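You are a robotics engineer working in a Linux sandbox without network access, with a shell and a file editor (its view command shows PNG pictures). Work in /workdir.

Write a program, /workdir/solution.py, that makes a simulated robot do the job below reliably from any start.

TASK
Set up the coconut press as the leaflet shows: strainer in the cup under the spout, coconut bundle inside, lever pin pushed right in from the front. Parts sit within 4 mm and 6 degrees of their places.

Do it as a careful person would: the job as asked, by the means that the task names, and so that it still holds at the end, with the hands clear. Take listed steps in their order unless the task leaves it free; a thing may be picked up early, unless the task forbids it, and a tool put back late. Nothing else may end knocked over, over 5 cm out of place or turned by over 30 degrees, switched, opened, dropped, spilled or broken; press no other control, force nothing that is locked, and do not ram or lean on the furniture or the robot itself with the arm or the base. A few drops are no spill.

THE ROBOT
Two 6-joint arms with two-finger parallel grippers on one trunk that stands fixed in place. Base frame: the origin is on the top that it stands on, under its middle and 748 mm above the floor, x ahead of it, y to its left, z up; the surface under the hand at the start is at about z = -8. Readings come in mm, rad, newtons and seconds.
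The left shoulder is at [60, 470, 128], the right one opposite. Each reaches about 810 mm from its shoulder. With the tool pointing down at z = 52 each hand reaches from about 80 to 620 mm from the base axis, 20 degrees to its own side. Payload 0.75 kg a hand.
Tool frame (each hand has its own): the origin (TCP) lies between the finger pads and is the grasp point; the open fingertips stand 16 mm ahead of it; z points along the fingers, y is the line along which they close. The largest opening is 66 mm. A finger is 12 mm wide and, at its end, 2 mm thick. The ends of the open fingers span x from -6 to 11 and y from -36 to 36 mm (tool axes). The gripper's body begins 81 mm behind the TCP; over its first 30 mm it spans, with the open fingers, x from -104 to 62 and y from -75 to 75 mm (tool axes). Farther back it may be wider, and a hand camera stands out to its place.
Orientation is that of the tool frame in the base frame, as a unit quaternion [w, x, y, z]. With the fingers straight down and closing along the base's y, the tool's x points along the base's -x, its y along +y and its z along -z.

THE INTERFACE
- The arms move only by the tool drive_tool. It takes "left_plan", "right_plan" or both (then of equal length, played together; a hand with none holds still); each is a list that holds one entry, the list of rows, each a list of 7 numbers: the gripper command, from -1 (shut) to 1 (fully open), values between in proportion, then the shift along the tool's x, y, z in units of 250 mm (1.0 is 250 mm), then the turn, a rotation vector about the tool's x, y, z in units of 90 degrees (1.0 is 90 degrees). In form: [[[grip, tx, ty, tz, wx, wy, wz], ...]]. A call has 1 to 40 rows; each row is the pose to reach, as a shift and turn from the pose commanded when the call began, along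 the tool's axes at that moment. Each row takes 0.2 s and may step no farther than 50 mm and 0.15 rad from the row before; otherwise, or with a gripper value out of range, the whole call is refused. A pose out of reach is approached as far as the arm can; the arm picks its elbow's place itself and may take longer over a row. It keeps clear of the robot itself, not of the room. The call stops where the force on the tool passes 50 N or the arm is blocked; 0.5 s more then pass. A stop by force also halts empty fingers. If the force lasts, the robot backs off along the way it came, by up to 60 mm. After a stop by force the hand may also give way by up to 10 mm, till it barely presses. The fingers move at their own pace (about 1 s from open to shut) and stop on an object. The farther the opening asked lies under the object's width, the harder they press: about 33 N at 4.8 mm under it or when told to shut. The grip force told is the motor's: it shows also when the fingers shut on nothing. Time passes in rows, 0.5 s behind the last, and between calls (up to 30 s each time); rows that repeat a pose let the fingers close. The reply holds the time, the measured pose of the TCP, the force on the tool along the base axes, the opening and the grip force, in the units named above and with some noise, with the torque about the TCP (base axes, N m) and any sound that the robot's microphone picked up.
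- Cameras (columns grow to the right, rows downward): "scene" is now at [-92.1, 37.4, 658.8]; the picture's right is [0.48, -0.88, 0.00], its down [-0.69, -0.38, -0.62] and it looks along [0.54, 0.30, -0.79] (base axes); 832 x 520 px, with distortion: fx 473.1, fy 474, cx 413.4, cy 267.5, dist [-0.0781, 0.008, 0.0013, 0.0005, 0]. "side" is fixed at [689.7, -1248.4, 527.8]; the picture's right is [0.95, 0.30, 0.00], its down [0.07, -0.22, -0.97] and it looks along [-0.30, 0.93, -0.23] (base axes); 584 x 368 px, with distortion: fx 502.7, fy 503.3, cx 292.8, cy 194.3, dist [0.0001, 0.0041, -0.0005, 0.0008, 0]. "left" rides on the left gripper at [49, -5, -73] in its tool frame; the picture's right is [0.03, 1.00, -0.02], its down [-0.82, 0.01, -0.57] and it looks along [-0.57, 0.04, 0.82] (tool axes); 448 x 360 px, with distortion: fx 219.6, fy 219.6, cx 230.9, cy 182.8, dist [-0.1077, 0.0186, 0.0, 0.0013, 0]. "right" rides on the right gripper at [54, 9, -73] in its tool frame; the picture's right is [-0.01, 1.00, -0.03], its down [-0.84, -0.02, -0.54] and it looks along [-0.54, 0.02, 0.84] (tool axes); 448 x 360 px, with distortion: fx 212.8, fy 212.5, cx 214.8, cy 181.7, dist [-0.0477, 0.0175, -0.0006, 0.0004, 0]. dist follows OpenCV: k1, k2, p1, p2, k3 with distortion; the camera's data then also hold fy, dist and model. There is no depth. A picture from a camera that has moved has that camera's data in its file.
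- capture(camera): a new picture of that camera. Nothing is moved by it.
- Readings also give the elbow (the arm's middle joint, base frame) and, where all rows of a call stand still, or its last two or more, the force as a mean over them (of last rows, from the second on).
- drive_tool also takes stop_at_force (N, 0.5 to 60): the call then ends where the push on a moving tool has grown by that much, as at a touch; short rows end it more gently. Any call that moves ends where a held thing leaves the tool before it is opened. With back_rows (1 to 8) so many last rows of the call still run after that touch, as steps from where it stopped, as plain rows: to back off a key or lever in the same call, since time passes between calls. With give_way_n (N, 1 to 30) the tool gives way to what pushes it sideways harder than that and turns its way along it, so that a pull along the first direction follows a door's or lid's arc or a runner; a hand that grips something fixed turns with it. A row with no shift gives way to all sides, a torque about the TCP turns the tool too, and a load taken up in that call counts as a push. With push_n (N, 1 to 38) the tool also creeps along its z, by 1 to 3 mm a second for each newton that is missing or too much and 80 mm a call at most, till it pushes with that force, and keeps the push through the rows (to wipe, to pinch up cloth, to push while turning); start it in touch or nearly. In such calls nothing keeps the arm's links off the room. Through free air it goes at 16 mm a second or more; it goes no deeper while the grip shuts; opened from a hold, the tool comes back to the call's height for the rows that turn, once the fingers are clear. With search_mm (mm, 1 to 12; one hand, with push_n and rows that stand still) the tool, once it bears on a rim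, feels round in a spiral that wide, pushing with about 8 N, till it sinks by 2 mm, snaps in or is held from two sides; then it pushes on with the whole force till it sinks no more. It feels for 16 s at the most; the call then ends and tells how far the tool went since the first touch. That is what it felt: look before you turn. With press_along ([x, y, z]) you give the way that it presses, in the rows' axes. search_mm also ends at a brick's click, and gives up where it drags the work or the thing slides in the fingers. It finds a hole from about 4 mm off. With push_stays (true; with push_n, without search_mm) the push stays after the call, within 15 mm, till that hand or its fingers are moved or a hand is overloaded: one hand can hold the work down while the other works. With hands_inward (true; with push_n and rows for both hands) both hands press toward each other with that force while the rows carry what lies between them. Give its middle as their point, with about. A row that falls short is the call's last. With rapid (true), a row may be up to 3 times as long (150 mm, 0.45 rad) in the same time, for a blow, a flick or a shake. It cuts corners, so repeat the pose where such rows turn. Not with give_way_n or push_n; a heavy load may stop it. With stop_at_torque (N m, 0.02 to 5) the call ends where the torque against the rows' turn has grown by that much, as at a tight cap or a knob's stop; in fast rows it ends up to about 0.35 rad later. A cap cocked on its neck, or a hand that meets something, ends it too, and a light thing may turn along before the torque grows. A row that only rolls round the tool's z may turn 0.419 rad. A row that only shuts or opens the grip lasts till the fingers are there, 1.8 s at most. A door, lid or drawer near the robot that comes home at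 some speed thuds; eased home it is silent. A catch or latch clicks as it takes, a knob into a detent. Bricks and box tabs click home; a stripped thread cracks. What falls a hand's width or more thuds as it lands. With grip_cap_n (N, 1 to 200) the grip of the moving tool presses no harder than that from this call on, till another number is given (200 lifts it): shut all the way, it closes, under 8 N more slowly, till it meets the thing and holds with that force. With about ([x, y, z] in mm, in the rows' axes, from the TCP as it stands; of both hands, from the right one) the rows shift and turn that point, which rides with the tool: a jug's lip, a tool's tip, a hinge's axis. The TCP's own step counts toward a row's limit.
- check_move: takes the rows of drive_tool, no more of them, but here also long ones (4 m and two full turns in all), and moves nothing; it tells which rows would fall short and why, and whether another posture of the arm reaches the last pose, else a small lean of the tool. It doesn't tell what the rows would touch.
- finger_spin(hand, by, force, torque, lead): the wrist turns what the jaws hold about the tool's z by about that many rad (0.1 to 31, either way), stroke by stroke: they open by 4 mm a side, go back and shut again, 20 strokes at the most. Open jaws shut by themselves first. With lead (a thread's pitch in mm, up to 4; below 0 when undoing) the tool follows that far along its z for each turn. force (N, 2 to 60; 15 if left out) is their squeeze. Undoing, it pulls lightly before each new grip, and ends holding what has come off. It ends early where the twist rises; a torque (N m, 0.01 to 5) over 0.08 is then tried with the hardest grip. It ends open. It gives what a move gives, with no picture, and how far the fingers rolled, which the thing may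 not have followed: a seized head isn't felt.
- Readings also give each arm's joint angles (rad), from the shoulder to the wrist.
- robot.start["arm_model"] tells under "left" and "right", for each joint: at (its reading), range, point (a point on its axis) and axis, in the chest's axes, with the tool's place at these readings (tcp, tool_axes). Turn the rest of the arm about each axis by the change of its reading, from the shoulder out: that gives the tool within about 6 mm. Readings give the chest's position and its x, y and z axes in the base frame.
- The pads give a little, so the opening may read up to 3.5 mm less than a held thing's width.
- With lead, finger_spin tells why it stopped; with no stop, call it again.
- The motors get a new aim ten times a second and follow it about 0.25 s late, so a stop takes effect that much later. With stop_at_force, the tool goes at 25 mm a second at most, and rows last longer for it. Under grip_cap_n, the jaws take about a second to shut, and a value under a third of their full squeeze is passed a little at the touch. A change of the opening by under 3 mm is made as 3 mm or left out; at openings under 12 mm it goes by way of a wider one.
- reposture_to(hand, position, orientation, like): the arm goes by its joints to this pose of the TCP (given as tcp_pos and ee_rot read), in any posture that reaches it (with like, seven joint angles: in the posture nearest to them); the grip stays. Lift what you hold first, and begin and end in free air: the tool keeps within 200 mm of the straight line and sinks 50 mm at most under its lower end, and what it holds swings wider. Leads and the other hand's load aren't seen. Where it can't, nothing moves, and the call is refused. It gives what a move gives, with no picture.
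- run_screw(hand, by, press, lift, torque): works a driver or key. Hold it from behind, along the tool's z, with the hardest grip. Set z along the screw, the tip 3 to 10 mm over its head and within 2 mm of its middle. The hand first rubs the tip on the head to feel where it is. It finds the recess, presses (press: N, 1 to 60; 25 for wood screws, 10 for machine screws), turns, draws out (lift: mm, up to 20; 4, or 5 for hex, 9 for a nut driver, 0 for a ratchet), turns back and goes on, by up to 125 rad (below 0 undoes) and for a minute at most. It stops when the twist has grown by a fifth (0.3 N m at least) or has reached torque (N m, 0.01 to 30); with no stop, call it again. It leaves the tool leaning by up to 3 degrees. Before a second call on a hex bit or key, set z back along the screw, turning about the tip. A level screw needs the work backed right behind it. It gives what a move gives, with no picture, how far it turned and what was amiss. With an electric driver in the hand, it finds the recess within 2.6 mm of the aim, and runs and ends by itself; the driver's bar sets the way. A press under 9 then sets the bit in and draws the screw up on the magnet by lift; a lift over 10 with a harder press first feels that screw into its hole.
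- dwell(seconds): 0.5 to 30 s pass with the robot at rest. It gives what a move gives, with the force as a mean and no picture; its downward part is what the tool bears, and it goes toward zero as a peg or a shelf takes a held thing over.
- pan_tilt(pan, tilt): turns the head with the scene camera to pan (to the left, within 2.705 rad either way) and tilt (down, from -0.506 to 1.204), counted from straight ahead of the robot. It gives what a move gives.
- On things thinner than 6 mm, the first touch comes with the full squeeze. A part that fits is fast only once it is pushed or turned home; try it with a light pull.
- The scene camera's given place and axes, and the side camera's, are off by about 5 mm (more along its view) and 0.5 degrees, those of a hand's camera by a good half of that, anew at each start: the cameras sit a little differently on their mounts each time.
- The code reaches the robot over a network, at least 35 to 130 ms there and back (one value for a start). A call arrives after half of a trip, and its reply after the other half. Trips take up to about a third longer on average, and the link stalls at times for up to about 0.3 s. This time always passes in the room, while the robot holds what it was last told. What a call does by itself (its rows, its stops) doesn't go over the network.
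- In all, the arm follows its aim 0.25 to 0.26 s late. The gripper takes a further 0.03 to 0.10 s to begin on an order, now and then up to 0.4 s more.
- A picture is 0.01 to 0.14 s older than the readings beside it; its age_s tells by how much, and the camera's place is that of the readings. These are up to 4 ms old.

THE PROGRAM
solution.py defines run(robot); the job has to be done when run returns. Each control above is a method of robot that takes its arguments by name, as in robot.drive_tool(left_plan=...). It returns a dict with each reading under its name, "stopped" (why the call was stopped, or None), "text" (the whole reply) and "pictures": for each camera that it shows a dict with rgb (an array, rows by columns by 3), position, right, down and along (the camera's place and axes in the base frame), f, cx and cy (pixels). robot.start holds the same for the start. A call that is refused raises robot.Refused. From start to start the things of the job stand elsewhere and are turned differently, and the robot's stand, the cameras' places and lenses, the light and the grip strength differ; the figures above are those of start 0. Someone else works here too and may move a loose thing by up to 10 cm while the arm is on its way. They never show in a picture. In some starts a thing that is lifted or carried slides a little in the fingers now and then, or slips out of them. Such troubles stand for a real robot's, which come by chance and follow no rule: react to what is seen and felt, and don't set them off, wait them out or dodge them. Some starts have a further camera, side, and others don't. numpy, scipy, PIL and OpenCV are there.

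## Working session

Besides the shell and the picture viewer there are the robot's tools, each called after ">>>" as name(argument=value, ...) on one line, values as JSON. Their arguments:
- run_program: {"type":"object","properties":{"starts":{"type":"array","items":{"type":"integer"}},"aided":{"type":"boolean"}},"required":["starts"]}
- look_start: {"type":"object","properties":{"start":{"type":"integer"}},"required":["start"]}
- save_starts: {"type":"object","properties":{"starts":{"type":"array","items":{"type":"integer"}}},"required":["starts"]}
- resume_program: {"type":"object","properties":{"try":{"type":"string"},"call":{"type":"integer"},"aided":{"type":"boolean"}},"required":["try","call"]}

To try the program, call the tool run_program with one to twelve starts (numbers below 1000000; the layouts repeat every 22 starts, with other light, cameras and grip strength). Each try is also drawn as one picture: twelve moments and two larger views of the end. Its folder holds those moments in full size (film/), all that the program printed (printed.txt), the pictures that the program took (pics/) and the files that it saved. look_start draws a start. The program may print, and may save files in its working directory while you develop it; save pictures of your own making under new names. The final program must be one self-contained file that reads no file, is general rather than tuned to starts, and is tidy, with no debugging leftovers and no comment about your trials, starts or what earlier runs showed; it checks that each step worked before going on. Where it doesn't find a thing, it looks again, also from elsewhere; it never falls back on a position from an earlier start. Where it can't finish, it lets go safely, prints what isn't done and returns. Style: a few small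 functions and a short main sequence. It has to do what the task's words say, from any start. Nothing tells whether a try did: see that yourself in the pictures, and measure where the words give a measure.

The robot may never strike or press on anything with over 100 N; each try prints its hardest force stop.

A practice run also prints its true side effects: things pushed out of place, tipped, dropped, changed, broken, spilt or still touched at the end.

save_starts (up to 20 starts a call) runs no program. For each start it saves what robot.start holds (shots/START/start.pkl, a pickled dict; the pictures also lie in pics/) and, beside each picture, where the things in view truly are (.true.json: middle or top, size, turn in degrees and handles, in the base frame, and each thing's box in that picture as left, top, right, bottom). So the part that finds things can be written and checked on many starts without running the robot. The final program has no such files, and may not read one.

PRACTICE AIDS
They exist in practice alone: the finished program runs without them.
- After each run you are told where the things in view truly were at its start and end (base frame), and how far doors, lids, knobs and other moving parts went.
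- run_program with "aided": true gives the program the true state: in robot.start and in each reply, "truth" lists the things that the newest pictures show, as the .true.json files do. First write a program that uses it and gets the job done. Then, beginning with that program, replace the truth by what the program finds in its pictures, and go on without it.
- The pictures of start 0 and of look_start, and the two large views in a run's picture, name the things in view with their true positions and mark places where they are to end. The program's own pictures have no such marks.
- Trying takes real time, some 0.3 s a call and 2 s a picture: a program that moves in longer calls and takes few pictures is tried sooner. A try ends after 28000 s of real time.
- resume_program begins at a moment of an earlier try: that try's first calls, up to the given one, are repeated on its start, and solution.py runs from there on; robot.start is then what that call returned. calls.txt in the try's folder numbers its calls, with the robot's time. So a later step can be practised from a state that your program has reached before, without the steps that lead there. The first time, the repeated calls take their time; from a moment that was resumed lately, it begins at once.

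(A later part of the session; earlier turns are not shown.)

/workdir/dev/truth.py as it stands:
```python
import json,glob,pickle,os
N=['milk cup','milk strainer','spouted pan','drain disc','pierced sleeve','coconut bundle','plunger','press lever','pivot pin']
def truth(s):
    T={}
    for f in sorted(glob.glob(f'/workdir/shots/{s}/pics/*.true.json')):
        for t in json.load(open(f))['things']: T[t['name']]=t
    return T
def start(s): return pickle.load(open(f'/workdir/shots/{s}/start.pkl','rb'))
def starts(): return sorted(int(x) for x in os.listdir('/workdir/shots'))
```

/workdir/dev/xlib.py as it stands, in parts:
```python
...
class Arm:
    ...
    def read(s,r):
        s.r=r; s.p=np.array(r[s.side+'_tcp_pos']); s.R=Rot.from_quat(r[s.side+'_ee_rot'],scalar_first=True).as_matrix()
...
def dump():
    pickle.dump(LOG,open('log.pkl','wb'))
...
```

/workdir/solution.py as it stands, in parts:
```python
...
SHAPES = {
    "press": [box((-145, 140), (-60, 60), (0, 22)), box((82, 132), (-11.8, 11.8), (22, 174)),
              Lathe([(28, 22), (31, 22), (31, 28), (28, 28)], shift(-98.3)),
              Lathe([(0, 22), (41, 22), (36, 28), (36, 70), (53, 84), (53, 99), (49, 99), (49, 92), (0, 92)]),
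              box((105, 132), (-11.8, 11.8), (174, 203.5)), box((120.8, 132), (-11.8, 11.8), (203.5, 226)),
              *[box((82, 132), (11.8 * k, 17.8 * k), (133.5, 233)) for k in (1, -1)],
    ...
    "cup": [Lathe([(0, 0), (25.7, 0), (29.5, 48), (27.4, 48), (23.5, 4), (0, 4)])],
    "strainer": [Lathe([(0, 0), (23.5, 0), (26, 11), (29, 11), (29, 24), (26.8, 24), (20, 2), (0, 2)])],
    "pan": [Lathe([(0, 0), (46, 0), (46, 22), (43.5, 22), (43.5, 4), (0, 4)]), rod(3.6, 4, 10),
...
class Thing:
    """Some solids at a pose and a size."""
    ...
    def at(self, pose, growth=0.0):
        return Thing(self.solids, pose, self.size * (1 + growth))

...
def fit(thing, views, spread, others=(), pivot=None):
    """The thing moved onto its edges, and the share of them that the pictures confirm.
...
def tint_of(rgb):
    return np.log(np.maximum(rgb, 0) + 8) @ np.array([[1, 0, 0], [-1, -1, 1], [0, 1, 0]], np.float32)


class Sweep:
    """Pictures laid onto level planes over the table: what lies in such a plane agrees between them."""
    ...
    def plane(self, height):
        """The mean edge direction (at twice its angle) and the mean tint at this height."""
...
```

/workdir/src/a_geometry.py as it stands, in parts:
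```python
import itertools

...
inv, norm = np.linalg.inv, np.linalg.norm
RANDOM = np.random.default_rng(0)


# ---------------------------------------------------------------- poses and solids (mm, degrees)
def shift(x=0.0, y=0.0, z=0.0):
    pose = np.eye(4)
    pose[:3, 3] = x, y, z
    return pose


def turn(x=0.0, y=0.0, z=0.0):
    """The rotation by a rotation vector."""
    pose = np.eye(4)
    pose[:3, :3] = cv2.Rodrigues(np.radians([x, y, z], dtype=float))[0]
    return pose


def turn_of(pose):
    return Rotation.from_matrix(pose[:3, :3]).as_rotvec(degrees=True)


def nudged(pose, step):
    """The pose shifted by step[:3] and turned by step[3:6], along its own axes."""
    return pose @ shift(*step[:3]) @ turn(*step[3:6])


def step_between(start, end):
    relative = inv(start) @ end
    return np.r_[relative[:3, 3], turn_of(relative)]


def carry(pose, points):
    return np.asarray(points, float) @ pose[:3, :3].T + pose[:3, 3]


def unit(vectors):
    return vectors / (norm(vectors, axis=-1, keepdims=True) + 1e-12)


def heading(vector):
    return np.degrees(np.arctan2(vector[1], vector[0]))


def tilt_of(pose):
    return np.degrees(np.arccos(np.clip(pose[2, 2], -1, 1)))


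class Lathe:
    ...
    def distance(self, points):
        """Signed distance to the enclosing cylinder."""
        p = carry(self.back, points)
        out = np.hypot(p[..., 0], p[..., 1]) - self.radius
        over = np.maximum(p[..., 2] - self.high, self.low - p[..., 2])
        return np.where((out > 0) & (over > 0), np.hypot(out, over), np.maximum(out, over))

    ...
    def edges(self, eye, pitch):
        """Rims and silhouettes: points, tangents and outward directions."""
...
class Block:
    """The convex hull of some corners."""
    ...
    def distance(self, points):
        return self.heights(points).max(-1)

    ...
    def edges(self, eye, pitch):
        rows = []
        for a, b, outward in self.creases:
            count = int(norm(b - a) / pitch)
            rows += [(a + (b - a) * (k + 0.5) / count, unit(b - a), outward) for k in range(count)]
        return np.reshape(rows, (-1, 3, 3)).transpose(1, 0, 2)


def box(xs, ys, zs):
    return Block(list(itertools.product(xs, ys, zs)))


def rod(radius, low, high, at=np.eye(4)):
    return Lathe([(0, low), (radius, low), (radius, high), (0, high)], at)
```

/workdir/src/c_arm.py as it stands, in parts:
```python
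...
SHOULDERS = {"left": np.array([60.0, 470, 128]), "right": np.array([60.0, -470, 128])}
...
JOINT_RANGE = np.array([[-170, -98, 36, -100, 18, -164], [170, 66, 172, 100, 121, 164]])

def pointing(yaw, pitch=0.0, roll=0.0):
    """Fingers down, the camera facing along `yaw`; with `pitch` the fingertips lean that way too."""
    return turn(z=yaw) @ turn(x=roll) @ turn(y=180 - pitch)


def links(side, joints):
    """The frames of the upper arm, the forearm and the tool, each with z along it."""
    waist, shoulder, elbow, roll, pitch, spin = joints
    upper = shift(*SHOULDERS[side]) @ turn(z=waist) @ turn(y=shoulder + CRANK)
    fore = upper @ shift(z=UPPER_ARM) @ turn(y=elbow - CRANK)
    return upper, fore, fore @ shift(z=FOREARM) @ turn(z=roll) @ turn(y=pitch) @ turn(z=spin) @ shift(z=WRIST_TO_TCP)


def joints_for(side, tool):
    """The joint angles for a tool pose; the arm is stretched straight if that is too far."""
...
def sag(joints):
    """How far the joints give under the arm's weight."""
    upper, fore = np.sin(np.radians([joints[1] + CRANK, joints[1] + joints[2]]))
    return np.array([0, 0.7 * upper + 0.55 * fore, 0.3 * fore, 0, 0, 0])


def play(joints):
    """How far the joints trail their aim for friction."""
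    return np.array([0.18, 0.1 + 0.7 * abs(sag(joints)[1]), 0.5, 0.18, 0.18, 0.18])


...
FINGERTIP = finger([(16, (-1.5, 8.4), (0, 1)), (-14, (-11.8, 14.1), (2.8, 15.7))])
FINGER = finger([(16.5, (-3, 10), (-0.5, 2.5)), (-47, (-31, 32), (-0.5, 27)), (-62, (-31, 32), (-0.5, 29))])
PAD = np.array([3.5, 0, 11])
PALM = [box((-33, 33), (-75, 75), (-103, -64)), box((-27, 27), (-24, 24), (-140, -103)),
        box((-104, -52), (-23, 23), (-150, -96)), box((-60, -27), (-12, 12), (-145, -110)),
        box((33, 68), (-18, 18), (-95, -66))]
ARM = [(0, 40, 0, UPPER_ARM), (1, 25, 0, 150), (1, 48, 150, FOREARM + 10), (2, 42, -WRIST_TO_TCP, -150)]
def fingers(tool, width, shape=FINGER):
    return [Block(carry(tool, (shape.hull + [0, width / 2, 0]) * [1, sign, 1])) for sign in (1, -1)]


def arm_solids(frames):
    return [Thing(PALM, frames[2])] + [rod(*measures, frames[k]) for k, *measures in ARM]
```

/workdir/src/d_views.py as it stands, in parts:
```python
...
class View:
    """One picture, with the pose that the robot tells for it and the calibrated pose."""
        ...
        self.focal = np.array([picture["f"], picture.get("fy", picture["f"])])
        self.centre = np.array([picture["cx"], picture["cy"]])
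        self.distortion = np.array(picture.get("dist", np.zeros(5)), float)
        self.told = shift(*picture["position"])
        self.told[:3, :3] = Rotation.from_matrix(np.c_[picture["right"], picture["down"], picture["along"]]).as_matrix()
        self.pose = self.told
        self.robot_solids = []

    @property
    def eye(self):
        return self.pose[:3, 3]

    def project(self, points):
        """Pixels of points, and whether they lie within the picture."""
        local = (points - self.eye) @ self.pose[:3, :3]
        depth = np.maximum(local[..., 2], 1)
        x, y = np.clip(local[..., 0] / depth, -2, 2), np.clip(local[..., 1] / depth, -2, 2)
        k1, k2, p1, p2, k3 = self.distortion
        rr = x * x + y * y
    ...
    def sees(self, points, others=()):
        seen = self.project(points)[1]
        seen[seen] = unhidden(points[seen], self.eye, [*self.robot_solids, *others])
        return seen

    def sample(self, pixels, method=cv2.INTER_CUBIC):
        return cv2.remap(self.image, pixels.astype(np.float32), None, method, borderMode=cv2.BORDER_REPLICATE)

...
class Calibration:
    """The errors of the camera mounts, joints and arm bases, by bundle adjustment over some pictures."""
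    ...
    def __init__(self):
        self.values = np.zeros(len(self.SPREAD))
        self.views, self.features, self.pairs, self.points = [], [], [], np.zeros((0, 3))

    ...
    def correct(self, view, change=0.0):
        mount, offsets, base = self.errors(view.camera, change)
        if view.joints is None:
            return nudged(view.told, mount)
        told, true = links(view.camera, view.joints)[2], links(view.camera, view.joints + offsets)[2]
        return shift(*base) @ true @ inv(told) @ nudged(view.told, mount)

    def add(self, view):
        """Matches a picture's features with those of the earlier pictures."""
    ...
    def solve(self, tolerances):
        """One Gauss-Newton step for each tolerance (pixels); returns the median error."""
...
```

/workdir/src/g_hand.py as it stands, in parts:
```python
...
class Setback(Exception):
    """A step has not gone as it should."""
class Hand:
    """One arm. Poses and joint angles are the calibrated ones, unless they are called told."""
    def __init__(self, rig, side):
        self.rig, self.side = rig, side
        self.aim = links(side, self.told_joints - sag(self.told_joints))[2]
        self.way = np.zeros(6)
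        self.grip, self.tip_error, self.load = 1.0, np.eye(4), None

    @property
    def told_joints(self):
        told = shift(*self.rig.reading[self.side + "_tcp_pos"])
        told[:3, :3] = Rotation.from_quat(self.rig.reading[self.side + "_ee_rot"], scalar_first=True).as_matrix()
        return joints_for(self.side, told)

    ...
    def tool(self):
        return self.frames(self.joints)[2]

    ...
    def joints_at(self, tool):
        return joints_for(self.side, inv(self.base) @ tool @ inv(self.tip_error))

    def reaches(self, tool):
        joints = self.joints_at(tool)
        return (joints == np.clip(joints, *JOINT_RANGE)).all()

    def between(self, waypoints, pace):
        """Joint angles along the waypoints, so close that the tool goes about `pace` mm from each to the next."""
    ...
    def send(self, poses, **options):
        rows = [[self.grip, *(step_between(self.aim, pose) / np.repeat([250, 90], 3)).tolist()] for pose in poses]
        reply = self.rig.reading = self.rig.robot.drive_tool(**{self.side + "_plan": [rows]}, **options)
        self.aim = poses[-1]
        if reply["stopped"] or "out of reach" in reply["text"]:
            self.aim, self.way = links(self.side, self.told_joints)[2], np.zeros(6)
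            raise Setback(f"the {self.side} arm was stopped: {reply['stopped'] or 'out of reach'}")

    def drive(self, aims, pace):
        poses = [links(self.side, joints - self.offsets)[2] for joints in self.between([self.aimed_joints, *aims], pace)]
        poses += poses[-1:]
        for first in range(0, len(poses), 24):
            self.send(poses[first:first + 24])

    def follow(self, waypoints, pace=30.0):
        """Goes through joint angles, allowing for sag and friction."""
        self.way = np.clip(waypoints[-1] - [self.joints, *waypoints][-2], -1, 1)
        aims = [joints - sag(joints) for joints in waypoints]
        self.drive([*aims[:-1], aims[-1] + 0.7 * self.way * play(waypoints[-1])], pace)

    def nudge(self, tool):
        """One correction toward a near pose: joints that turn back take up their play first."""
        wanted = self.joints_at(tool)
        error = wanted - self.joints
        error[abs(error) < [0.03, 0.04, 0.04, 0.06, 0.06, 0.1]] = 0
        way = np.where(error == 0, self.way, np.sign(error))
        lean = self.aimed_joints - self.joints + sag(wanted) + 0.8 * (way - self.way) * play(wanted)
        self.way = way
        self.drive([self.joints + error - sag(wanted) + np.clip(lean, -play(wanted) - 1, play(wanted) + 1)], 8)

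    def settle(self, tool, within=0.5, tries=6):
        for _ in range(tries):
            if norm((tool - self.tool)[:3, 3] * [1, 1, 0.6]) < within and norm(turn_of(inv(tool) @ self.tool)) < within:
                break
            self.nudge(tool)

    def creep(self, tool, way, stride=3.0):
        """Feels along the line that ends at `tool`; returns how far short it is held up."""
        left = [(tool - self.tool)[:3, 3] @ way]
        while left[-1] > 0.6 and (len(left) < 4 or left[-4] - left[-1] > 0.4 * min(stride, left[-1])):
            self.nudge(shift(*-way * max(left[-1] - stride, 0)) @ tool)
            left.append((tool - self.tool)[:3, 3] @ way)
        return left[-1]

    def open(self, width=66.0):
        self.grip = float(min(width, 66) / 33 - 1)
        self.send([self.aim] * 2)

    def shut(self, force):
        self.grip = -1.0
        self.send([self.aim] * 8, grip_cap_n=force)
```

```bash
cd /workdir/dev && cat > servo_sim.py <<'E'
from load import *
rng=np.random.default_rng(1); n=4000
def trial(tool,g,g2,e0,micro,stride):
    q0=joints_for('left',tool); J=np.array([step_between(shift(*tool[:3,3]),links('left',q0+x*.01)[2]@inv(tool)@shift(*tool[:3,3]))*100 for x in np.eye(6)]).T; K=inv(J)
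    fm=np.array([.12,.1+.6*sag(q0)[1],.38,.15,.15,.12]); f=fm*rng.uniform(.65,1.35,(n,6)); c=rng.normal(size=(n,6))*.15
    b=np.zeros((n,6)); fe=np.tile(fm,(n,1)); q=rng.normal(size=(n,6))*.2; ph=rng.uniform(0,1,(n,6)); rd=lambda q:(np.round(q/.0573+ph)-ph)*.0573
    def nudge(w,on):
        nonlocal q,b,fe
        r0=rd(q); e=w-r0
        if micro:
            keep=abs(e[:,:3])<micro; left=np.where(keep,e[:,:3],0); e[:,:3]-=left
            e[:,3:5]+=left@J[:2,:3].T@np.linalg.pinv(J[:2,3:5]).T
        a=r0+e+b+fe*np.clip(e/e0,-1,1); u=a-c+(rng.normal(size=(n,6))*np.repeat([.3,.115],3))@K.T
        qn=np.clip(q,u-f,u+f); r=rd(qn); lean=a-r-b; d=np.sign(r-r0); inn=lean-np.where(d!=0,d*fe,np.clip(lean,-fe,fe)); o=on[:,None]
        b=b+g*inn*o; fe=np.maximum(fe+g2*inn*np.where(d!=0,d,np.sign(lean))*o,.03); q=np.where(o,qn,q)
    lat=lambda q,w:norm((q-w)@J[:2].T,axis=1); calls=0
    for w in (np.zeros((n,6)),(rng.normal(size=(n,3))-[0,0,8])@K[:,:3].T):
        for k in range(8):
            on=norm((rd(q)-w)@J[:3].T*[1,1,.4],axis=1)>.45; calls+=on.mean(); nudge(w,on)
    s=lat(q,w); C=[]
    for k in range(3): w=w-stride*K[:,2]; nudge(w,np.ones(n,bool)); C.append(lat(q,w))
    return '%.1f calls settle %.2f/%.2f creep %.2f/%.2f z %.2f'%(calls/2,np.median(s),np.percentile(s,95),np.median(C),np.percentile(C,95),((q-w)@J[2]).std())
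for p in [(.4,.1,.1,0,3),(.25,.1,.1,0,3),(.25,.1,.2,0,3),(.25,.1,.35,0,3),(.25,.1,.2,.12,3),(.25,.1,.2,.2,3),(.35,.1,.2,0,3),(.25,.1,.2,0,6)]:
    print(p,*[trial(shift(*x)@pointing(-40),*p)+' |' for x in((340,160,110),(330,20,110))])
E
python servo_sim.py
```

```text
(0.4, 0.1, 0.1, 0, 3) 4.1 calls settle 0.29/0.56 creep 0.41/0.94 z 0.56 | 4.9 calls settle 0.30/0.67 creep 0.41/0.94 z 1.14 |
(0.25, 0.1, 0.1, 0, 3) 4.4 calls settle 0.29/0.57 creep 0.41/0.94 z 0.58 | 5.1 calls settle 0.31/0.73 creep 0.42/0.94 z 1.13 |
(0.25, 0.1, 0.2, 0, 3) 5.4 calls settle 0.35/0.81 creep 0.45/1.00 z 0.69 | 6.0 calls settle 0.39/0.98 creep 0.49/1.02 z 1.20 |
(0.25, 0.1, 0.35, 0, 3) 6.4 calls settle 0.44/1.07 creep 0.51/1.10 z 0.80 | 6.7 calls settle 0.49/1.13 creep 0.55/1.12 z 1.27 |
(0.25, 0.1, 0.2, 0.12, 3) 4.6 calls settle 0.28/0.59 creep 0.40/0.98 z 0.71 | 5.1 calls settle 0.30/0.69 creep 0.38/0.89 z 1.25 |
(0.25, 0.1, 0.2, 0.2, 3) 5.0 calls settle 0.28/0.59 creep 0.41/1.00 z 0.90 | 5.5 calls settle 0.31/0.78 creep 0.39/0.90 z 1.51 |
(0.35, 0.1, 0.2, 0, 3) 5.1 calls settle 0.33/0.77 creep 0.43/0.98 z 0.67 | 5.8 calls settle 0.36/0.93 creep 0.47/0.99 z 1.24 |
(0.25, 0.1, 0.2, 0, 6) 5.4 calls settle 0.35/0.86 creep 0.45/1.01 z 0.50 | 5.9 calls settle 0.39/0.97 creep 0.49/1.00 z 1.16 |
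```

```bash
cd /workdir && python - <<'E'
p='/workdir/src/g_hand.py'; s=open(p).read()
s=s.replace('''        self.way = np.zeros(6)
        self.grip, self.tip_error, self.load = 1.0, np.eye(4), None
''','''        self.bias, self.extra_play = np.zeros(6), np.zeros(6)
        self.grip, self.tip_error, self.load = 1.0, np.eye(4), None
''')
s=s[:s.index('        told = shift(*self.rig')]+'''        return np.degrees(np.delete(self.rig.reading[self.side + "_joint angles"], 2)) * JOINT_SIGNS[self.side]
'''+s[s.index('\n    @property\n    def width'):]
s=s.replace("self.aim, self.way = links(self.side, self.told_joints)[2], np.zeros(6)","self.aim, self.bias = links(self.side, self.told_joints)[2], np.zeros(6)")
s=s[:s.index('    def follow(')]+'''    def follow(self, waypoints, pace=30.0):
        """Goes through joint angles, allowing for sag and friction."""
        way = np.clip(waypoints[-1] - [self.joints, *waypoints][-2], -1, 1)
        aims = [joints - sag(joints) + self.bias for joints in waypoints]
        self.drive([*aims[:-1], aims[-1] + way * play(waypoints[-1])], pace)

    def nudge(self, tool):
        """One step to a near pose; from how the joints follow, it learns the middle and width of their play."""
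        before, wanted = self.joints, self.joints_at(tool)
        slack = np.maximum(play(wanted) + self.extra_play, 0.03)
        aim = wanted + slack * np.clip((wanted - before) / 0.1, -1, 1)
        self.drive([aim - sag(wanted) + self.bias], 8)
        trail, way = aim - self.joints, np.sign((self.joints - before).round(2))
        surprise = trail - np.where(way, way * slack, np.clip(trail, -slack, slack))
        self.bias = np.clip(self.bias + 0.4 * surprise, -1, 1)
        self.extra_play = np.clip(self.extra_play + 0.1 * surprise * np.where(way, way, np.sign(trail)), -0.25, 0.25)

    def settle(self, tool, within=0.5, tries=8):
        for _ in range(tries):
            if norm((tool - self.tool)[:3, 3] * [1, 1, 0.4]) < within and norm(turn_of(inv(tool) @ self.tool)) < within:
                break
            self.nudge(tool)

    def creep(self, tool, way=-UP, stride=4.0):
        """Feels along the line that ends at `tool`; returns how far short it is held up."""
        left, learnt = [(tool - self.tool)[:3, 3] @ way], []
        while left[-1] > 0.7:
            learnt.append((self.bias, self.extra_play))
            self.nudge(shift(*-way * max(left[-1] - stride, 0)) @ tool)
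            left.append((tool - self.tool)[:3, 3] @ way)
            if len(left) > 4 and left[-5] - left[-1] < 1.5:
                self.bias, self.extra_play = learnt[-4]
                break
        return left[-1]

'''+s[s.index('    def open('):]
open(p,'w').write(s)
p='/workdir/src/c_arm.py'; s=open(p).read()
s=s.replace("\n\n\ndef pointing",'\nJOINT_SIGNS = {"left": np.array([-1, 1, 1, -1, 1, -1]), "right": np.ones(6)}\n\n\ndef pointing')
s=s.replace("[0.18, 0.1 + 0.7 * abs(sag(joints)[1]), 0.5, 0.18, 0.18, 0.18]","[0.12, 0.1 + 0.6 * abs(sag(joints)[1]), 0.38, 0.15, 0.15, 0.12]")
open(p,'w').write(s)
p='/workdir/src/a_geometry.py'; s=open(p).read()
s=s.replace("RANDOM = np.random.default_rng(0)\n","RANDOM = np.random.default_rng(0)\nUP = np.array([0, 0, 1.0])\n")
open(p,'w').write(s)
p='/workdir/src/d_views.py'; s=open(p).read()
s=s.replace('''        told, true = links(view.camera, view.joints)[2], links(view.camera, view.joints + offsets)[2]
        return shift(*base) @ true @ inv(told) @ nudged(view.told, mount)
''','''        told = self.mounts.setdefault(view.camera, inv(links(view.camera, view.joints)[2]) @ view.told)
        return shift(*base) @ links(view.camera, view.joints + offsets)[2] @ nudged(told, mount)
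''').replace("self.values = np.zeros(len(self.SPREAD))","self.values, self.mounts = np.zeros(len(self.SPREAD)), {}")
open(p,'w').write(s)
E
cat > src/h_plan.py <<'E'


# ---------------------------------------------------------------- choosing grasps and ways that keep clear

def fill(block, spacing):
    spans = [np.linspace(a, b, int((b - a) / spacing) + 2) for a, b in zip(block.hull.min(0), block.hull.max(0))]
    return list(itertools.product(*spans))


FINGER_POINTS = np.vstack([FINGER.hull, FINGER.edges(None, 8)[0]])
PALM_POINTS = np.vstack([fill(block, 20) for block in PALM])
FIXTURES = [rod(54, -10, 45), rod(38, 0, 700, turn(y=-9.7)),
            *[box((-150, 168), (y - 107, y + 107), (-10, 8)) for y in (470, -470)],
            *[rod(75, 0, 150, shift(60, y)) for y in (470, -470)]]


def clearance(hand, joints, width, obstacles, load=None):
    """The least gap between the arm, with what it carries, and the obstacles."""
    frames = hand.frames(joints)
    tips = FINGER_POINTS + [0, width / 2, 0]
    groups = [(carry(frames[2], np.vstack([tips, tips * [1, -1, 1], *([load.hull] if load else [])])), 0),
              (carry(frames[2], PALM_POINTS), 5)]
    groups += [(carry(frames[k], np.linspace(low, high, 8)[:, None] * UP), radius + 5) for k, radius, low, high in ARM[1:]]
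    points = np.vstack([group for group, _ in groups])
    radii = np.concatenate([np.full(len(group), radius) for group, radius in groups])
    gap = min(40, (points[:, 2] - radii)[radii > 0].min() - hand.rig.calibration.table)
    for obstacle in obstacles:
        low, high = obstacle.hull.min(0), obstacle.hull.max(0)
        near = np.maximum(low - points, points - high).max(1) - radii < gap
        if near.any():
            gap = min(gap, (obstacle.distance(points[near]) - radii[near]).min())
    return gap


def raised(hand, tool, height, inward):
    toward = unit((SHOULDERS[hand.side] - tool[:3, 3]) * [1, 1, 0])
    return np.clip(hand.joints_at(shift(*(inward * toward + max(height - tool[2, 3], 0) * UP)) @ tool), *JOINT_RANGE)


def travel(hand, tool, obstacles):
    """Takes the hand to a pose, over whatever is in the way."""
    start, end = hand.joints, np.clip(hand.joints_at(tool), *JOINT_RANGE)
    ends = [(hand.frames(joints)[2], clearance(hand, joints, hand.width, obstacles, hand.load)) for joints in (start, end)]

    def shortfall(waypoints, enough):
        worst = 0
        for joints in RANDOM.permutation(hand.between([start, *waypoints], 20)):
            place = hand.frames(joints)[2][:3, 3]
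            wanted = min(22, *[gap - 2 + 0.1 * norm(place - pose[:3, 3]) for pose, gap in ends])
            worst = max(worst, wanted - clearance(hand, joints, hand.width, obstacles, hand.load))
            if worst >= enough:
                break
        return worst

    least, best = 12, None
    lowest = max(pose[2, 3] for pose, _ in ends)
    for rise, *inward in sorted(itertools.product(range(10, 300, 35), (0, 70, 140), (0, 70, 140)), key=lambda way: sum(way) + sum(way[1:])):
        waypoints = [*[raised(hand, pose, lowest + rise, k) for (pose, _), k in zip(ends, inward)], end]
        short = shortfall(waypoints, least)
        if short < least:
            least, best = short, waypoints
        if least <= 0:
            break
    if best is None:
        raise Setback(f"no free way for the {hand.side} arm")
    hand.follow(best, 22 if hand.load else 30)


def effort(hand, tool, width, obstacles, approach):
    """How awkward it is to come to this pose from `approach` away; infinite if it can't be done."""
    poses = [shift(*approach * share) @ tool for share in (0, 0.5, 1)]
    if not all(hand.reaches(pose) for pose in poses):
        return np.inf
    gap = np.inf
    for pose in poses:
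        gap = min(gap, clearance(hand, hand.joints_at(pose), width, obstacles))
        if gap < 1:
            return np.inf
    spare = min(abs(hand.joints_at(pose) - JOINT_RANGE).min() for pose in poses)
    joints = hand.joints_at(tool)
    return 12 / (gap + 1) + 6 / (spare + 1) + (joints[5] / 150) ** 2 + (joints[3] / 60) ** 2


def easiest(hand, poses, grip, width, obstacles, approach):
    """Of the equivalent poses of a part, the tool pose that is easiest with this grip, and its effort."""
    return min(((effort(hand, pose @ grip, width, obstacles, approach), pose @ grip) for pose in poses), key=lambda pair: pair[0])
E
cat > src/i_bench.py <<'E'


# ---------------------------------------------------------------- what stands where

# x, y, z, yaw, pitch and roll of the tool for the first look round, and for resting out of the way.
LOOKOUTS = {"left": [(470, 500, 265, -25, -10, 0), (300, 530, 260, -60, 0, 25), (230, 400, 260, -100, -20, -15),
                     (190, 280, 260, 40, 0, 0), (190, 190, 280, -10, 30, -20), (330, 130, 305, -10, 0, 0),
                     (430, 260, 300, -100, -5, 10), (340, 340, 270, -30, -20, 0)],
            "right": [(410, -200, 290, 60, -5, 0), (400, -140, 305, 110, 15, -20), (290, -90, 305, 15, 0, 20),
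                      (170, -130, 280, 100, -20, 0), (180, -150, 270, 30, 25, -10), (260, -250, 265, 50, 0, 0)]}
RESTS = {"left": (240, 640, 290, 40), "right": (270, -500, 300, 0)}
AREA = np.array([[-60, -380], [710, 700]])


def tool_pose(x, y, z, *angles):
    return shift(x, y, z) @ pointing(*angles)


class Rig:
    """The robot, and what it knows of the things before it."""

    def __init__(self, robot):
        self.robot, self.reading, self.calibration = robot, robot.start, Calibration()
        self.hands = {side: Hand(self, side) for side in SHOULDERS}
        self.things, self.fitted, self.table_tints = {}, ["press"], {}

    @property
    def size(self):
        return self.things["press"].size

    def others(self, *names):
        return [thing for name, thing in self.things.items() if name not in names]

    def obstacles(self, *names):
        return FIXTURES + self.others(*names)

    def look(self, camera):
        own = self.hands.get(camera)
        view = View(camera, self.robot.capture(camera=camera)["pictures"][camera], own and own.told_joints)
        view.pose = self.calibration.correct(view)
        view.arms = [(hand, hand.told_joints, hand.width) for hand in self.hands.values()]
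        self.mask(view)
        return view

    def mask(self, view):
        view.robot_solids = []
        for hand, joints, width in view.arms:
            frames = hand.frames(joints + hand.offsets)
            view.robot_solids += fingers(frames[2], width) + ([] if hand.side == view.camera else arm_solids(frames))

    def gaze(self, place):
        """A picture by the head's camera."""
        tilt = np.arctan2(660 - place[2], np.hypot(place[0] + 110, place[1]))
        self.reading = self.robot.pan_tilt(pan=float(np.arctan2(place[1], place[0] + 110)), tilt=float(min(tilt, 1.2)))
        return self.look("scene")

    def rest(self, but=None):
        for side, hand in self.hands.items():
            if hand is not but and norm(hand.tool[:3, 3] - RESTS[side][:3]) > 50:
                travel(hand, tool_pose(*RESTS[side]), self.obstacles())

    def sweep(self, views, area=AREA):
        return Sweep(views, self.calibration.table, self.table_tints, *area)


def look_round(rig):
    views = []
    for side, hand in rig.hands.items():
        for lookout in LOOKOUTS[side]:
            travel(hand, tool_pose(*lookout), rig.obstacles())
            views.append(rig.look(side))
        rig.rest()
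    return views + [rig.gaze((290, 250, 0)), rig.gaze((230, 0, 0))]


def calibrate(rig, views):
    for view in views:
        rig.calibration.add(view)
    if rig.calibration.solve((30, 20, 10, 6, 4, 3, 2, 1.5, 1.2, 1, 0.7, 0.6, 0.6)) > 0.7:
        raise Setback("the pictures don't agree")
    for side, hand in rig.hands.items():
        own = [view for view in views if view.camera == side]
        errors = []
        for view in own:
            tool, view.robot_solids = hand.frames(view.joints + hand.offsets)[2], []
            tips = fit(Thing(fingers(np.eye(4), 66, FINGERTIP), tool), [view], (1, 1, 1))[0]
            errors.append(carry(inv(tool), tips.place))
        hand.tip_error = hand.tip_error @ shift(*np.median(errors, 0))
    top = np.c_[RANDOM.uniform((100, -200), (500, 550), (2000, 2)), np.full(2000, rig.calibration.table)]
    for view in views:
        rig.mask(view)
    for camera in Calibration.FIRST:
        colours = [view.sample(view.project(top[view.sees(top)])[0][None])[0] for view in views if view.camera == camera]
        rig.table_tints[camera] = np.median(tint_of(np.vstack(colours)), 0)


def find_leaflet(rig):
    """A wedge round the points that lie in the largest slanted plane."""
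    points = rig.calibration.points[rig.calibration.points[:, 2] > 15]
    triples = points[RANDOM.integers(len(points), size=(300, 3))]
    normals = unit(np.cross(triples[:, 1] - triples[:, 0], triples[:, 2] - triples[:, 0]))
    within = (abs(normals @ points.T - (normals * triples[:, 0]).sum(1)[:, None]) < 3) & normals.any(1)[:, None]
    points = points[within[within.sum(1).argmax()]]
    points = points[norm(points - np.median(points, 0), axis=1) < 330]
    normal = np.linalg.svd(points - points.mean(0), full_matrices=False)[2][2]
    normal *= np.sign(normal[2])
    pose = shift(*points.mean(0)) @ turn(z=heading(-normal))
    across = carry(inv(pose), points)[:, 1]
    sides = min(across.min() - 15, across.max() - 425), max(across.max() + 15, across.min() + 425)
    foot, top = np.array([0, 285]) + rig.calibration.table - pose[2, 3]
    lean = normal[2] / norm(normal[:2])
    return Thing([Block([(x, y, z) for x, z in ((foot * lean, foot), (top * lean, top), (top * lean + 50, foot)) for y in sides])], pose)


def find(rig, name, sweep, sizes):
    """Notes where the pictures show a thing standing on the table; False if they don't."""
    def free(places):
        return np.all([thing.distance(places + 10 * UP) > 5 for thing in rig.obstacles(name)], 0)

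    guesses = [guess for size in sizes for guess in itertools.islice(sweep.guesses(name, Thing(SHAPES[name], size=size), free), 3)]
    fits = [(*fit(thing, sweep.views, (3, 3, 1.5, 0, 0, 2, 0.015 * (len(sizes) > 1)), rig.others(name)), likeness)
            for thing, _, likeness in sorted(guesses, key=lambda guess: -guess[1])[:3]]
    thing, support, likeness = max(fits, key=lambda found: sum(found[1:]), default=(None, 0, 0))
    rig.things.pop(name, None)
    if support > 0.33 and likeness > 0.08:
        rig.things[name] = thing
    return name in rig.things


def survey(rig):
    views = look_round(rig)
    calibrate(rig, views)
    sweep = rig.sweep(views)
    if not find(rig, "press", sweep, (0.93, 0.97, 1.01, 1.05)):
        raise Setback("the press is not to be seen")
    rig.things["leaflet"] = find_leaflet(rig)
    for name in PARTS:
        find(rig, name, sweep, [rig.size])
    find(rig, "bottle", sweep, [1.0])
E
cat > src/j_task.py <<'E'


# ---------------------------------------------------------------- the job

class Part(NamedTuple):
    host: str        # what it goes onto
    seat: tuple      # its origin there, in the host's axes
    depth: float     # how far it travels between first touch and seat
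    pinch: tuple     # where the pads take it
    width: float     # its thickness there
    force: float     # the grip that it bears (N)


PARTS = {"cup": Part("press", (-98.3, 0, 22), 6, (0, 0, 37), 58, 12),
         "strainer": Part("cup", (0, 0, 37), 11, (0, 0, 19), 58, 12),
         "pan": Part("press", (0, 0, 92), 7, (0, 44.7, 15), 2.5, 40),
         "disc": Part("pan", (0, 0, 4), 7, (0, 0, 7.5), 58, 20),
         "sleeve": Part("disc", (0, 0, 0), 12, (0, 31.3, 62), 2.2, 40),
         "bundle": Part("sleeve", (0, 0, 12), 22, (0, 0, 27), 53, 6),
         "plunger": Part("sleeve", (0, 0, 52), 23, (0, 0, 41), 32, 25),
         "lever": Part("press", (-89.7, 0, 218), 29, (97, 0, -1), 22, 40),
         "pin": Part("press", (100.3, -30.8, 218), 44, (-3, 0, 0), 21, 40)}
ROUND = ("cup", "strainer", "disc", "sleeve", "bundle", "plunger")
TURNS = [turn(z=angle) for angle in range(0, 360, 15)]
SURE = 0.25


def alike(name, pose):
    """The poses in which a part looks and fits the same."""
    if name == "pin" and pose[2, 3] > 100:
        return [pose @ turn(x=angle) for angle in range(-60, 61, 10)]
    return [pose @ spin for spin in TURNS] if name in ROUND else [pose]


def seat_of(rig, name):
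    part, press = PARTS[name], rig.things["press"]
    seat = shift(*(rig.things[part.host].place - press.place)) @ press.pose @ shift(*np.multiply(part.seat, rig.size))
    return seat @ turn(z=90) if name == "pin" else seat


def drop_of(rig, name):
    """Where the part is let go, and the way from which it comes there."""
    seat = seat_of(rig, name)
    return shift(z=41 * rig.size * (name == "bundle")) @ seat, -seat[:3, 0] if name == "pin" else UP


def opening(rig, name):
    return min(66, PARTS[name].width * rig.size + 14)


def grips(rig, name):
    """Tool poses relative to the part, each with its drawback, the best first."""
    pinch = np.multiply(PARTS[name].pinch, rig.size)
    best = 25 if name == "pin" else 0
    pitches = (25, 15, 35) if name == "pin" else (0, 12, -12, 24, -24, 35, 45, -45)
    for pitch, spin, side in itertools.product(pitches, TURNS if name == "pan" else TURNS[:1], {1, -1 if pinch[1] else 1}):
        grip = spin @ shift(*pinch * [1, side, 1]) @ pointing(0, pitch) @ shift(*-PAD)
        if name != "pan" or grip[0, 3] > -35:
            yield ((pitch - best) / 17) ** 2, grip


def plan(rig, name, thing, target, way):
    """The easiest hand and tool pose to take a thing with, given where it must go, and the effort."""
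    obstacles, width = rig.obstacles(name), opening(rig, name)
    around = rig.obstacles(name, PARTS[name].host if name in ROUND else None)
    best = np.inf, None, None
    for (drawback, grip), hand in itertools.product(grips(rig, name), rig.hands.values()):
        if drawback + 1 < best[0]:
            taking, tool = easiest(hand, alike(name, thing.pose), grip, width, obstacles, 50 * UP)
            if drawback + taking < best[0]:
                giving = easiest(hand, alike(name, target), grip, width - 8, around, (PARTS[name].depth + 25) * way)[0]
                best = min(best, (drawback + taking + giving, hand, tool), key=lambda choice: choice[0])
    return best


def refit(rig, name, views, spread):
    thing, support = fit(rig.things[name], views, spread, rig.others(name))
    if support > SURE:
        rig.things[name] = thing
    return support > SURE


def check_load(rig, hand, name, view, spread=(3, 1, 3, 2, 4, 2)):
    """Measures how the part lies in the fingers."""
    expected = hand.load.at(hand.tool @ hand.load.pose)
    held, support = fit(expected, [view], spread, rig.others(name), hand.tool @ shift(*PAD))
    if support < SURE * 0.7 or hand.width < PARTS[name].width * 0.7 - 3:
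        raise Setback(f"the {name} is not in the fingers")
    hand.load = held.at(inv(hand.tool) @ held.pose)
    return held


def take(rig, name, hand, tool):
    grip = inv(rig.things[name].pose) @ tool
    rig.rest(but=hand)
    travel(hand, shift(z=50) @ tool, rig.obstacles())
    hand.open()
    if not refit(rig, name, [rig.look(hand.side)], (3, 3, 1.5, 0, 0, 2 * (name not in ROUND))):
        raise Setback(f"the {name} is not where it was")
    tool = rig.things[name].pose @ grip
    hand.open(opening(rig, name))
    over = shift(z=rig.things[name].hull[:, 2].max() + 10 - carry(tool, PAD)[2]) @ tool
    hand.follow([hand.joints_at(over)], 12)
    hand.settle(over, 0.7)
    if hand.creep(tool, stride=6) > 3:
        raise Setback(f"the fingers don't get round the {name}")
    hand.load = rig.things[name].at(inv(hand.tool) @ rig.things[name].pose)
    hand.shut(PARTS[name].force)
    hand.follow([hand.joints_at(shift(z=45) @ tool)], 10)
    check_load(rig, hand, name, rig.look(hand.side))


def check_press(rig, view, hidden_by, spread=(1.5, 1.5, 1, 0, 0, 0.3)):
    """Measures the press, with all that is on it, as this camera sees it."""
    press = rig.things["press"]
    whole = fit(Thing([rig.things[name] for name in rig.fitted]), [view], spread, hidden_by, press.pose)
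    if whole[1] > SURE * 0.7:
        for name in rig.fitted:
            rig.things[name] = rig.things[name].at(whole[0].pose @ rig.things[name].pose)


def put(rig, name, hand):
    part = PARTS[name]
    drop, way = drop_of(rig, name)
    around = rig.obstacles(name, part.host if name in ROUND else None)
    awkward, tool = easiest(hand, alike(name, drop), inv(hand.load.pose), hand.width + 4, around, (part.depth + 25) * way)
    if np.isinf(awkward):
        raise Setback(f"the {name} can't be brought in as it is held")
    spin = inv(drop) @ tool @ hand.load.pose
    travel(hand, shift(*way * (part.depth + 25)) @ tool, rig.obstacles(name))
    for gap in (12, 4):
        view = rig.look(hand.side)
        held = check_load(rig, hand, name, view)
        check_press(rig, view, [held])
        tool = drop_of(rig, name)[0] @ spin @ inv(hand.load.pose)
        if name == "lever":
            tool = shift(*-4 * drop[:3, 0]) @ tool
        hand.settle(shift(*way * (part.depth * rig.size + gap)) @ tool, gap / 9)
    short = hand.creep(tool, -way)
    if name == "lever" and short < 3:
        short = hand.creep(shift(*4 * drop[:3, 0]) @ tool, drop[:3, 0], 2)
    print(name, "short", short)
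    rig.look(hand.side)
    rig.things[name], hand.load = hand.load.at(seat_of(rig, name) @ spin), None
    hand.open(min(opening(rig, name), hand.width + 10))
    hand.creep(shift(*way * 25) @ hand.tool, way, 9)
    hand.open()
    hand.follow([hand.joints_at(shift(*way * 15) @ hand.tool)])
    view = rig.look(hand.side)
    check_press(rig, view, [rig.things[name]])
    refit(rig, name, [view], (2, 2, 2, 1.5, 1.5, 2 * (name not in ROUND)))
    print(name, "off", step_between(seat_of(rig, name) @ spin, rig.things[name].pose))
    rig.fitted.append(name)


def run(robot):
    rig = Rig(robot)
    survey(rig)
    for name in PARTS:
        cost, hand, tool = plan(rig, name, rig.things[name], *drop_of(rig, name))
        take(rig, name, hand, tool)
        put(rig, name, hand)
    rig.rest()
E
sed -i 's/^import itertools$/import itertools\nfrom typing import NamedTuple/' src/a_geometry.py
cat > dev/hook.py <<'E'


# ======== development hook (not part of the final program)
import pickle,time,traceback,sys
np.set_printoptions(precision=1,suppress=True,linewidth=200)
_S={'rig':None,'n':0,'calls':0,'t0':time.process_time()}; _log=open('dev.txt','w'); _pk=open('fits.pkl','wb')
def dbg(*a):
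    g=_S['rig']; print('[%d %.0fs]'%(_S['calls'],time.process_time()-_S['t0']),*a,file=_log,flush=True)
def _name(t): return next((k for k,v in SHAPES.items() if v is t.solids),'tips' if isinstance(t.solids[0],Block) else 'whole')
def _flat(t): return [(_name(x),t.pose@x.pose,x.size) for x in t.solids] if _name(t)=='whole' else [(_name(t),t.pose,t.size)]
def _wrap(obj,key,after=None,before=None):
    old=obj[key] if isinstance(obj,dict) else getattr(obj,key)
    def new(*a,**k):
        if before: before(*a,**k)
        r=old(*a,**k)
        if after: after(r,*a,**k)
        return r
    obj.__setitem__(key,new) if isinstance(obj,dict) else setattr(obj,key,new)
def _fit(r,thing,views,spread,others=(),pivot=None):
    if _name(thing)=='tips': return
    pv=thing.pose if pivot is None else pivot
    if len(views)<4:
        _S['n']+=1; pickle.dump((_S['n'],_flat(thing),_flat(r[0]),r[1],spread,pv,[x for o in others if isinstance(o,Thing) and _name(o) in SHAPES for x in _flat(o)],[(v.camera,v.picture,v.pose,[(h.side,h.frames(j+h.offsets),w) for h,j,w in v.arms]) for v in views]),_pk); _pk.flush()
        dbg('  fit#%d'%_S['n'],_name(thing),'%.2f'%r[1],step_between(pv,r[0].pose@inv(thing.pose)@pv))
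_wrap(globals(),'fit',_fit)
_wrap(View,'__init__',lambda r,v,c,p,j:setattr(v,'picture',dict(p)))
_wrap(Rig,'__init__',lambda r,g,robot:_S.update(rig=g))
_wrap(Calibration,'solve',lambda r,c,t:dbg('calibration %.2f px, table %.1f'%(r,c.table),len(c.points)))
_wrap(globals(),'find',lambda r,g,n,*a:dbg('find',n,*((g.things[n].place,'%.0f'%heading(g.things[n].pose[:,0])) if r else ('none',))))
_wrap(globals(),'survey',lambda r,g:dbg('size %.3f'%g.size,[h.tip_error[:3,3] for h in g.hands.values()]))
_wrap(globals(),'take',None,lambda g,n,h,t:(_save(g,n),dbg('TAKE',n,h.side,t[:3,3],'tilt %.0f'%(180-tilt_of(t)),h.joints_at(t).round())))
_wrap(Hand,'shut',lambda r,h,f:dbg('  shut',h.width,h.rig.reading[h.side+'_gripper_force']))
_wrap(Hand,'nudge',lambda r,h,t:_S.setdefault('e',[]).append('%.0f,%.0f,%.0f'%tuple(10*(h.tool-t)[:3,3])))
_wrap(Hand,'settle',lambda r,h,t,*a,**k:dbg('  settle',len(_S.pop('e',[])),(h.tool-t)[:3,3]))
_wrap(Hand,'creep',lambda r,h,t,*a,**k:dbg('  creep %.1f'%r,*_S.pop('e',[]),'F',np.array(h.rig.reading[h.side+'_wrist_force']).round()))
_wrap(Setback,'__init__',lambda r,e,*a:dbg('SETBACK',*a))
def _save(g,tag):
    c=g.calibration
    pickle.dump(dict(cal=(c.values,c.mounts,c.points),tints=g.table_tints,fitted=g.fitted,things={k:(t.pose,t.size,None if k in SHAPES else t.solids[0].hull) for k,t in g.things.items()},
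        hands={k:{a:getattr(h,a) for a in('aim','bias','extra_play','grip','tip_error')} for k,h in g.hands.items()},calls=_S['calls']),open('state_%d.pkl'%_S['calls'],'wb'))
def _restore(g,f):
    d=pickle.load(open(f,'rb')); c=g.calibration; c.values,c.mounts,c.points=d['cal']; g.table_tints=d['tints']; g.fitted=d['fitted']; _S['calls']=d['calls']
    g.things={k:Thing(SHAPES[k] if h is None else [Block(h)],p,s) for k,(p,s,h) in d['things'].items()}
    for k,v in d['hands'].items(): g.hands[k].__dict__.update(v)
class _Count:
    def __init__(s,r): s._r=r
    def __getattr__(s,k):
        f=getattr(s._r,k)
        if k in('start','Refused'): return f
        def g(**kw):
            _S['calls']+=1; r=f(**kw)
            for l in r.get('text','').split('\n'):
                if k=='drive_tool' and not l.startswith(('t:','left','right','chest','head')) and l.strip(): dbg('  TEXT',l[:250])
            if r.get('truth') and k=='capture': _S['truth']=r['truth']
            return r
        return g
_run=run
def run(robot):
    try: _run(_Count(robot))
    except Exception: dbg(traceback.format_exc()); print(traceback.format_exc()[-300:])
    g=_S['rig']; dbg('END'); _save(g,'end')
E
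cat > dev/build.sh <<'E'
#!/bin/bash
# build.sh [state.pkl] : solution.py with the dev hook; with a state file, for resume_program
cd /workdir; cat src/*.py dev/hook.py > solution.py
[ -n "$1" ] && printf '\ndef survey(g): _restore(g,"%s")\n' "$(realpath $1)" >> solution.py
python -m py_compile solution.py
E
chmod +x dev/build.sh; dev/build.sh
```

```text
(no output)
```

>>> run_program(starts=[0])

```text
start 0: the program ran to its end; ended at 216 s after 136 calls; force stops 0; side effects: none; picture: runs/011_start0/film.png
truly, at the start (base frame, mm): milk cup middle [89.0, 266.0, 15.0], turned 96.0 degrees; milk strainer middle [214.0, 499.0, 4.0], turned 137.0 degrees; spouted pan middle [343.0, 471.0, 3.0], turned -63.0 degrees; drain disc middle [416.0, 352.0, -2.0], turned 73.0 degrees; pierced sleeve middle [509.0, 522.0, 27.0], turned 22.0 degrees; coconut bundle middle [224.0, -92.0, 11.0], turned -103.0 degrees; plunger middle [444.0, -93.0, 18.0], turned -55.0 degrees; press lever middle [193.0, 161.0, 5.0], turned -79.0 degrees; pivot pin middle [335.0, -13.0, 1.0], turned -73.0 degrees; powder drawer middle [290.0, -349.0, 15.0], turned -97.0 degrees; clamp plate middle [481.0, -475.0, 8.0], turned -84.0 degrees; plate rest middle [481.0, -475.0, -2.0], turned -84.0 degrees; spacer middle [291.0, -254.0, 6.0], turned -92.0 degrees; picture leaflet middle [604.0, 221.0, 123.0], turned -83.0 degrees; copper hopper middle [475.0, -249.0, 21.0], turned -99.0 degrees; wing nut middle [297.0, -202.0, 4.0], turned -46.0 degrees
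truly, at the end (base frame, mm): milk cup middle [330.0, 255.0, 35.0], turned 131.0 degrees; milk strainer middle [329.0, 255.0, 57.0], turned 58.0 degrees; spouted pan middle [336.0, 182.0, 88.0], turned -84.0 degrees; drain disc middle [416.0, 352.0, -2.0], turned 73.0 degrees; pierced sleeve middle [509.0, 522.0, 27.0], turned 22.0 degrees; coconut bundle middle [224.0, -92.0, 11.0], turned -103.0 degrees; plunger middle [444.0, -93.0, 18.0], turned -55.0 degrees; press lever middle [193.0, 161.0, 5.0], turned -79.0 degrees; pivot pin middle [335.0, -13.0, 1.0], turned -73.0 degrees; picture leaflet middle [604.0, 221.0, 123.0], turned -83.0 degrees; powder drawer middle [290.0, -349.0, 15.0], turned -97.0 degrees; clamp plate middle [481.0, -475.0, 8.0], turned -84.0 degrees; plate rest middle [481.0, -475.0, -2.0], turned -84.0 degrees; spacer middle [291.0, -254.0, 6.0], turned -92.0 degrees; wing nut middle [353.0, -194.0, 4.0], turned -37.0 degrees; spacer middle [247.0, -185.0, 6.0], turned -70.0 degrees
cup short 0.4217150680483144
cup off [ 1.3  1.   1.9 -0.2 -0.1 -0.1]
strainer short -0.1450435120225393
strainer off [-0.  -0.7 -0.7  0.2 -0.2  0.1]
pan short 1.493718598682662
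pan off [ 0.9  0.4  1.4  0.3 -0.4 -0.4]
ne 1135, in <lambda>
    _wrap(globals(),'take',None,lambda g,n,h,t:(_save(g,n),dbg('TAKE',n,h.side,t[:3,3],'tilt %.0f'%(180-tilt_of(t)),h.joints_at(t).round())))
                                                                        ^^^^^^
AttributeError: 'NoneType' object has no attribute 'side'
```

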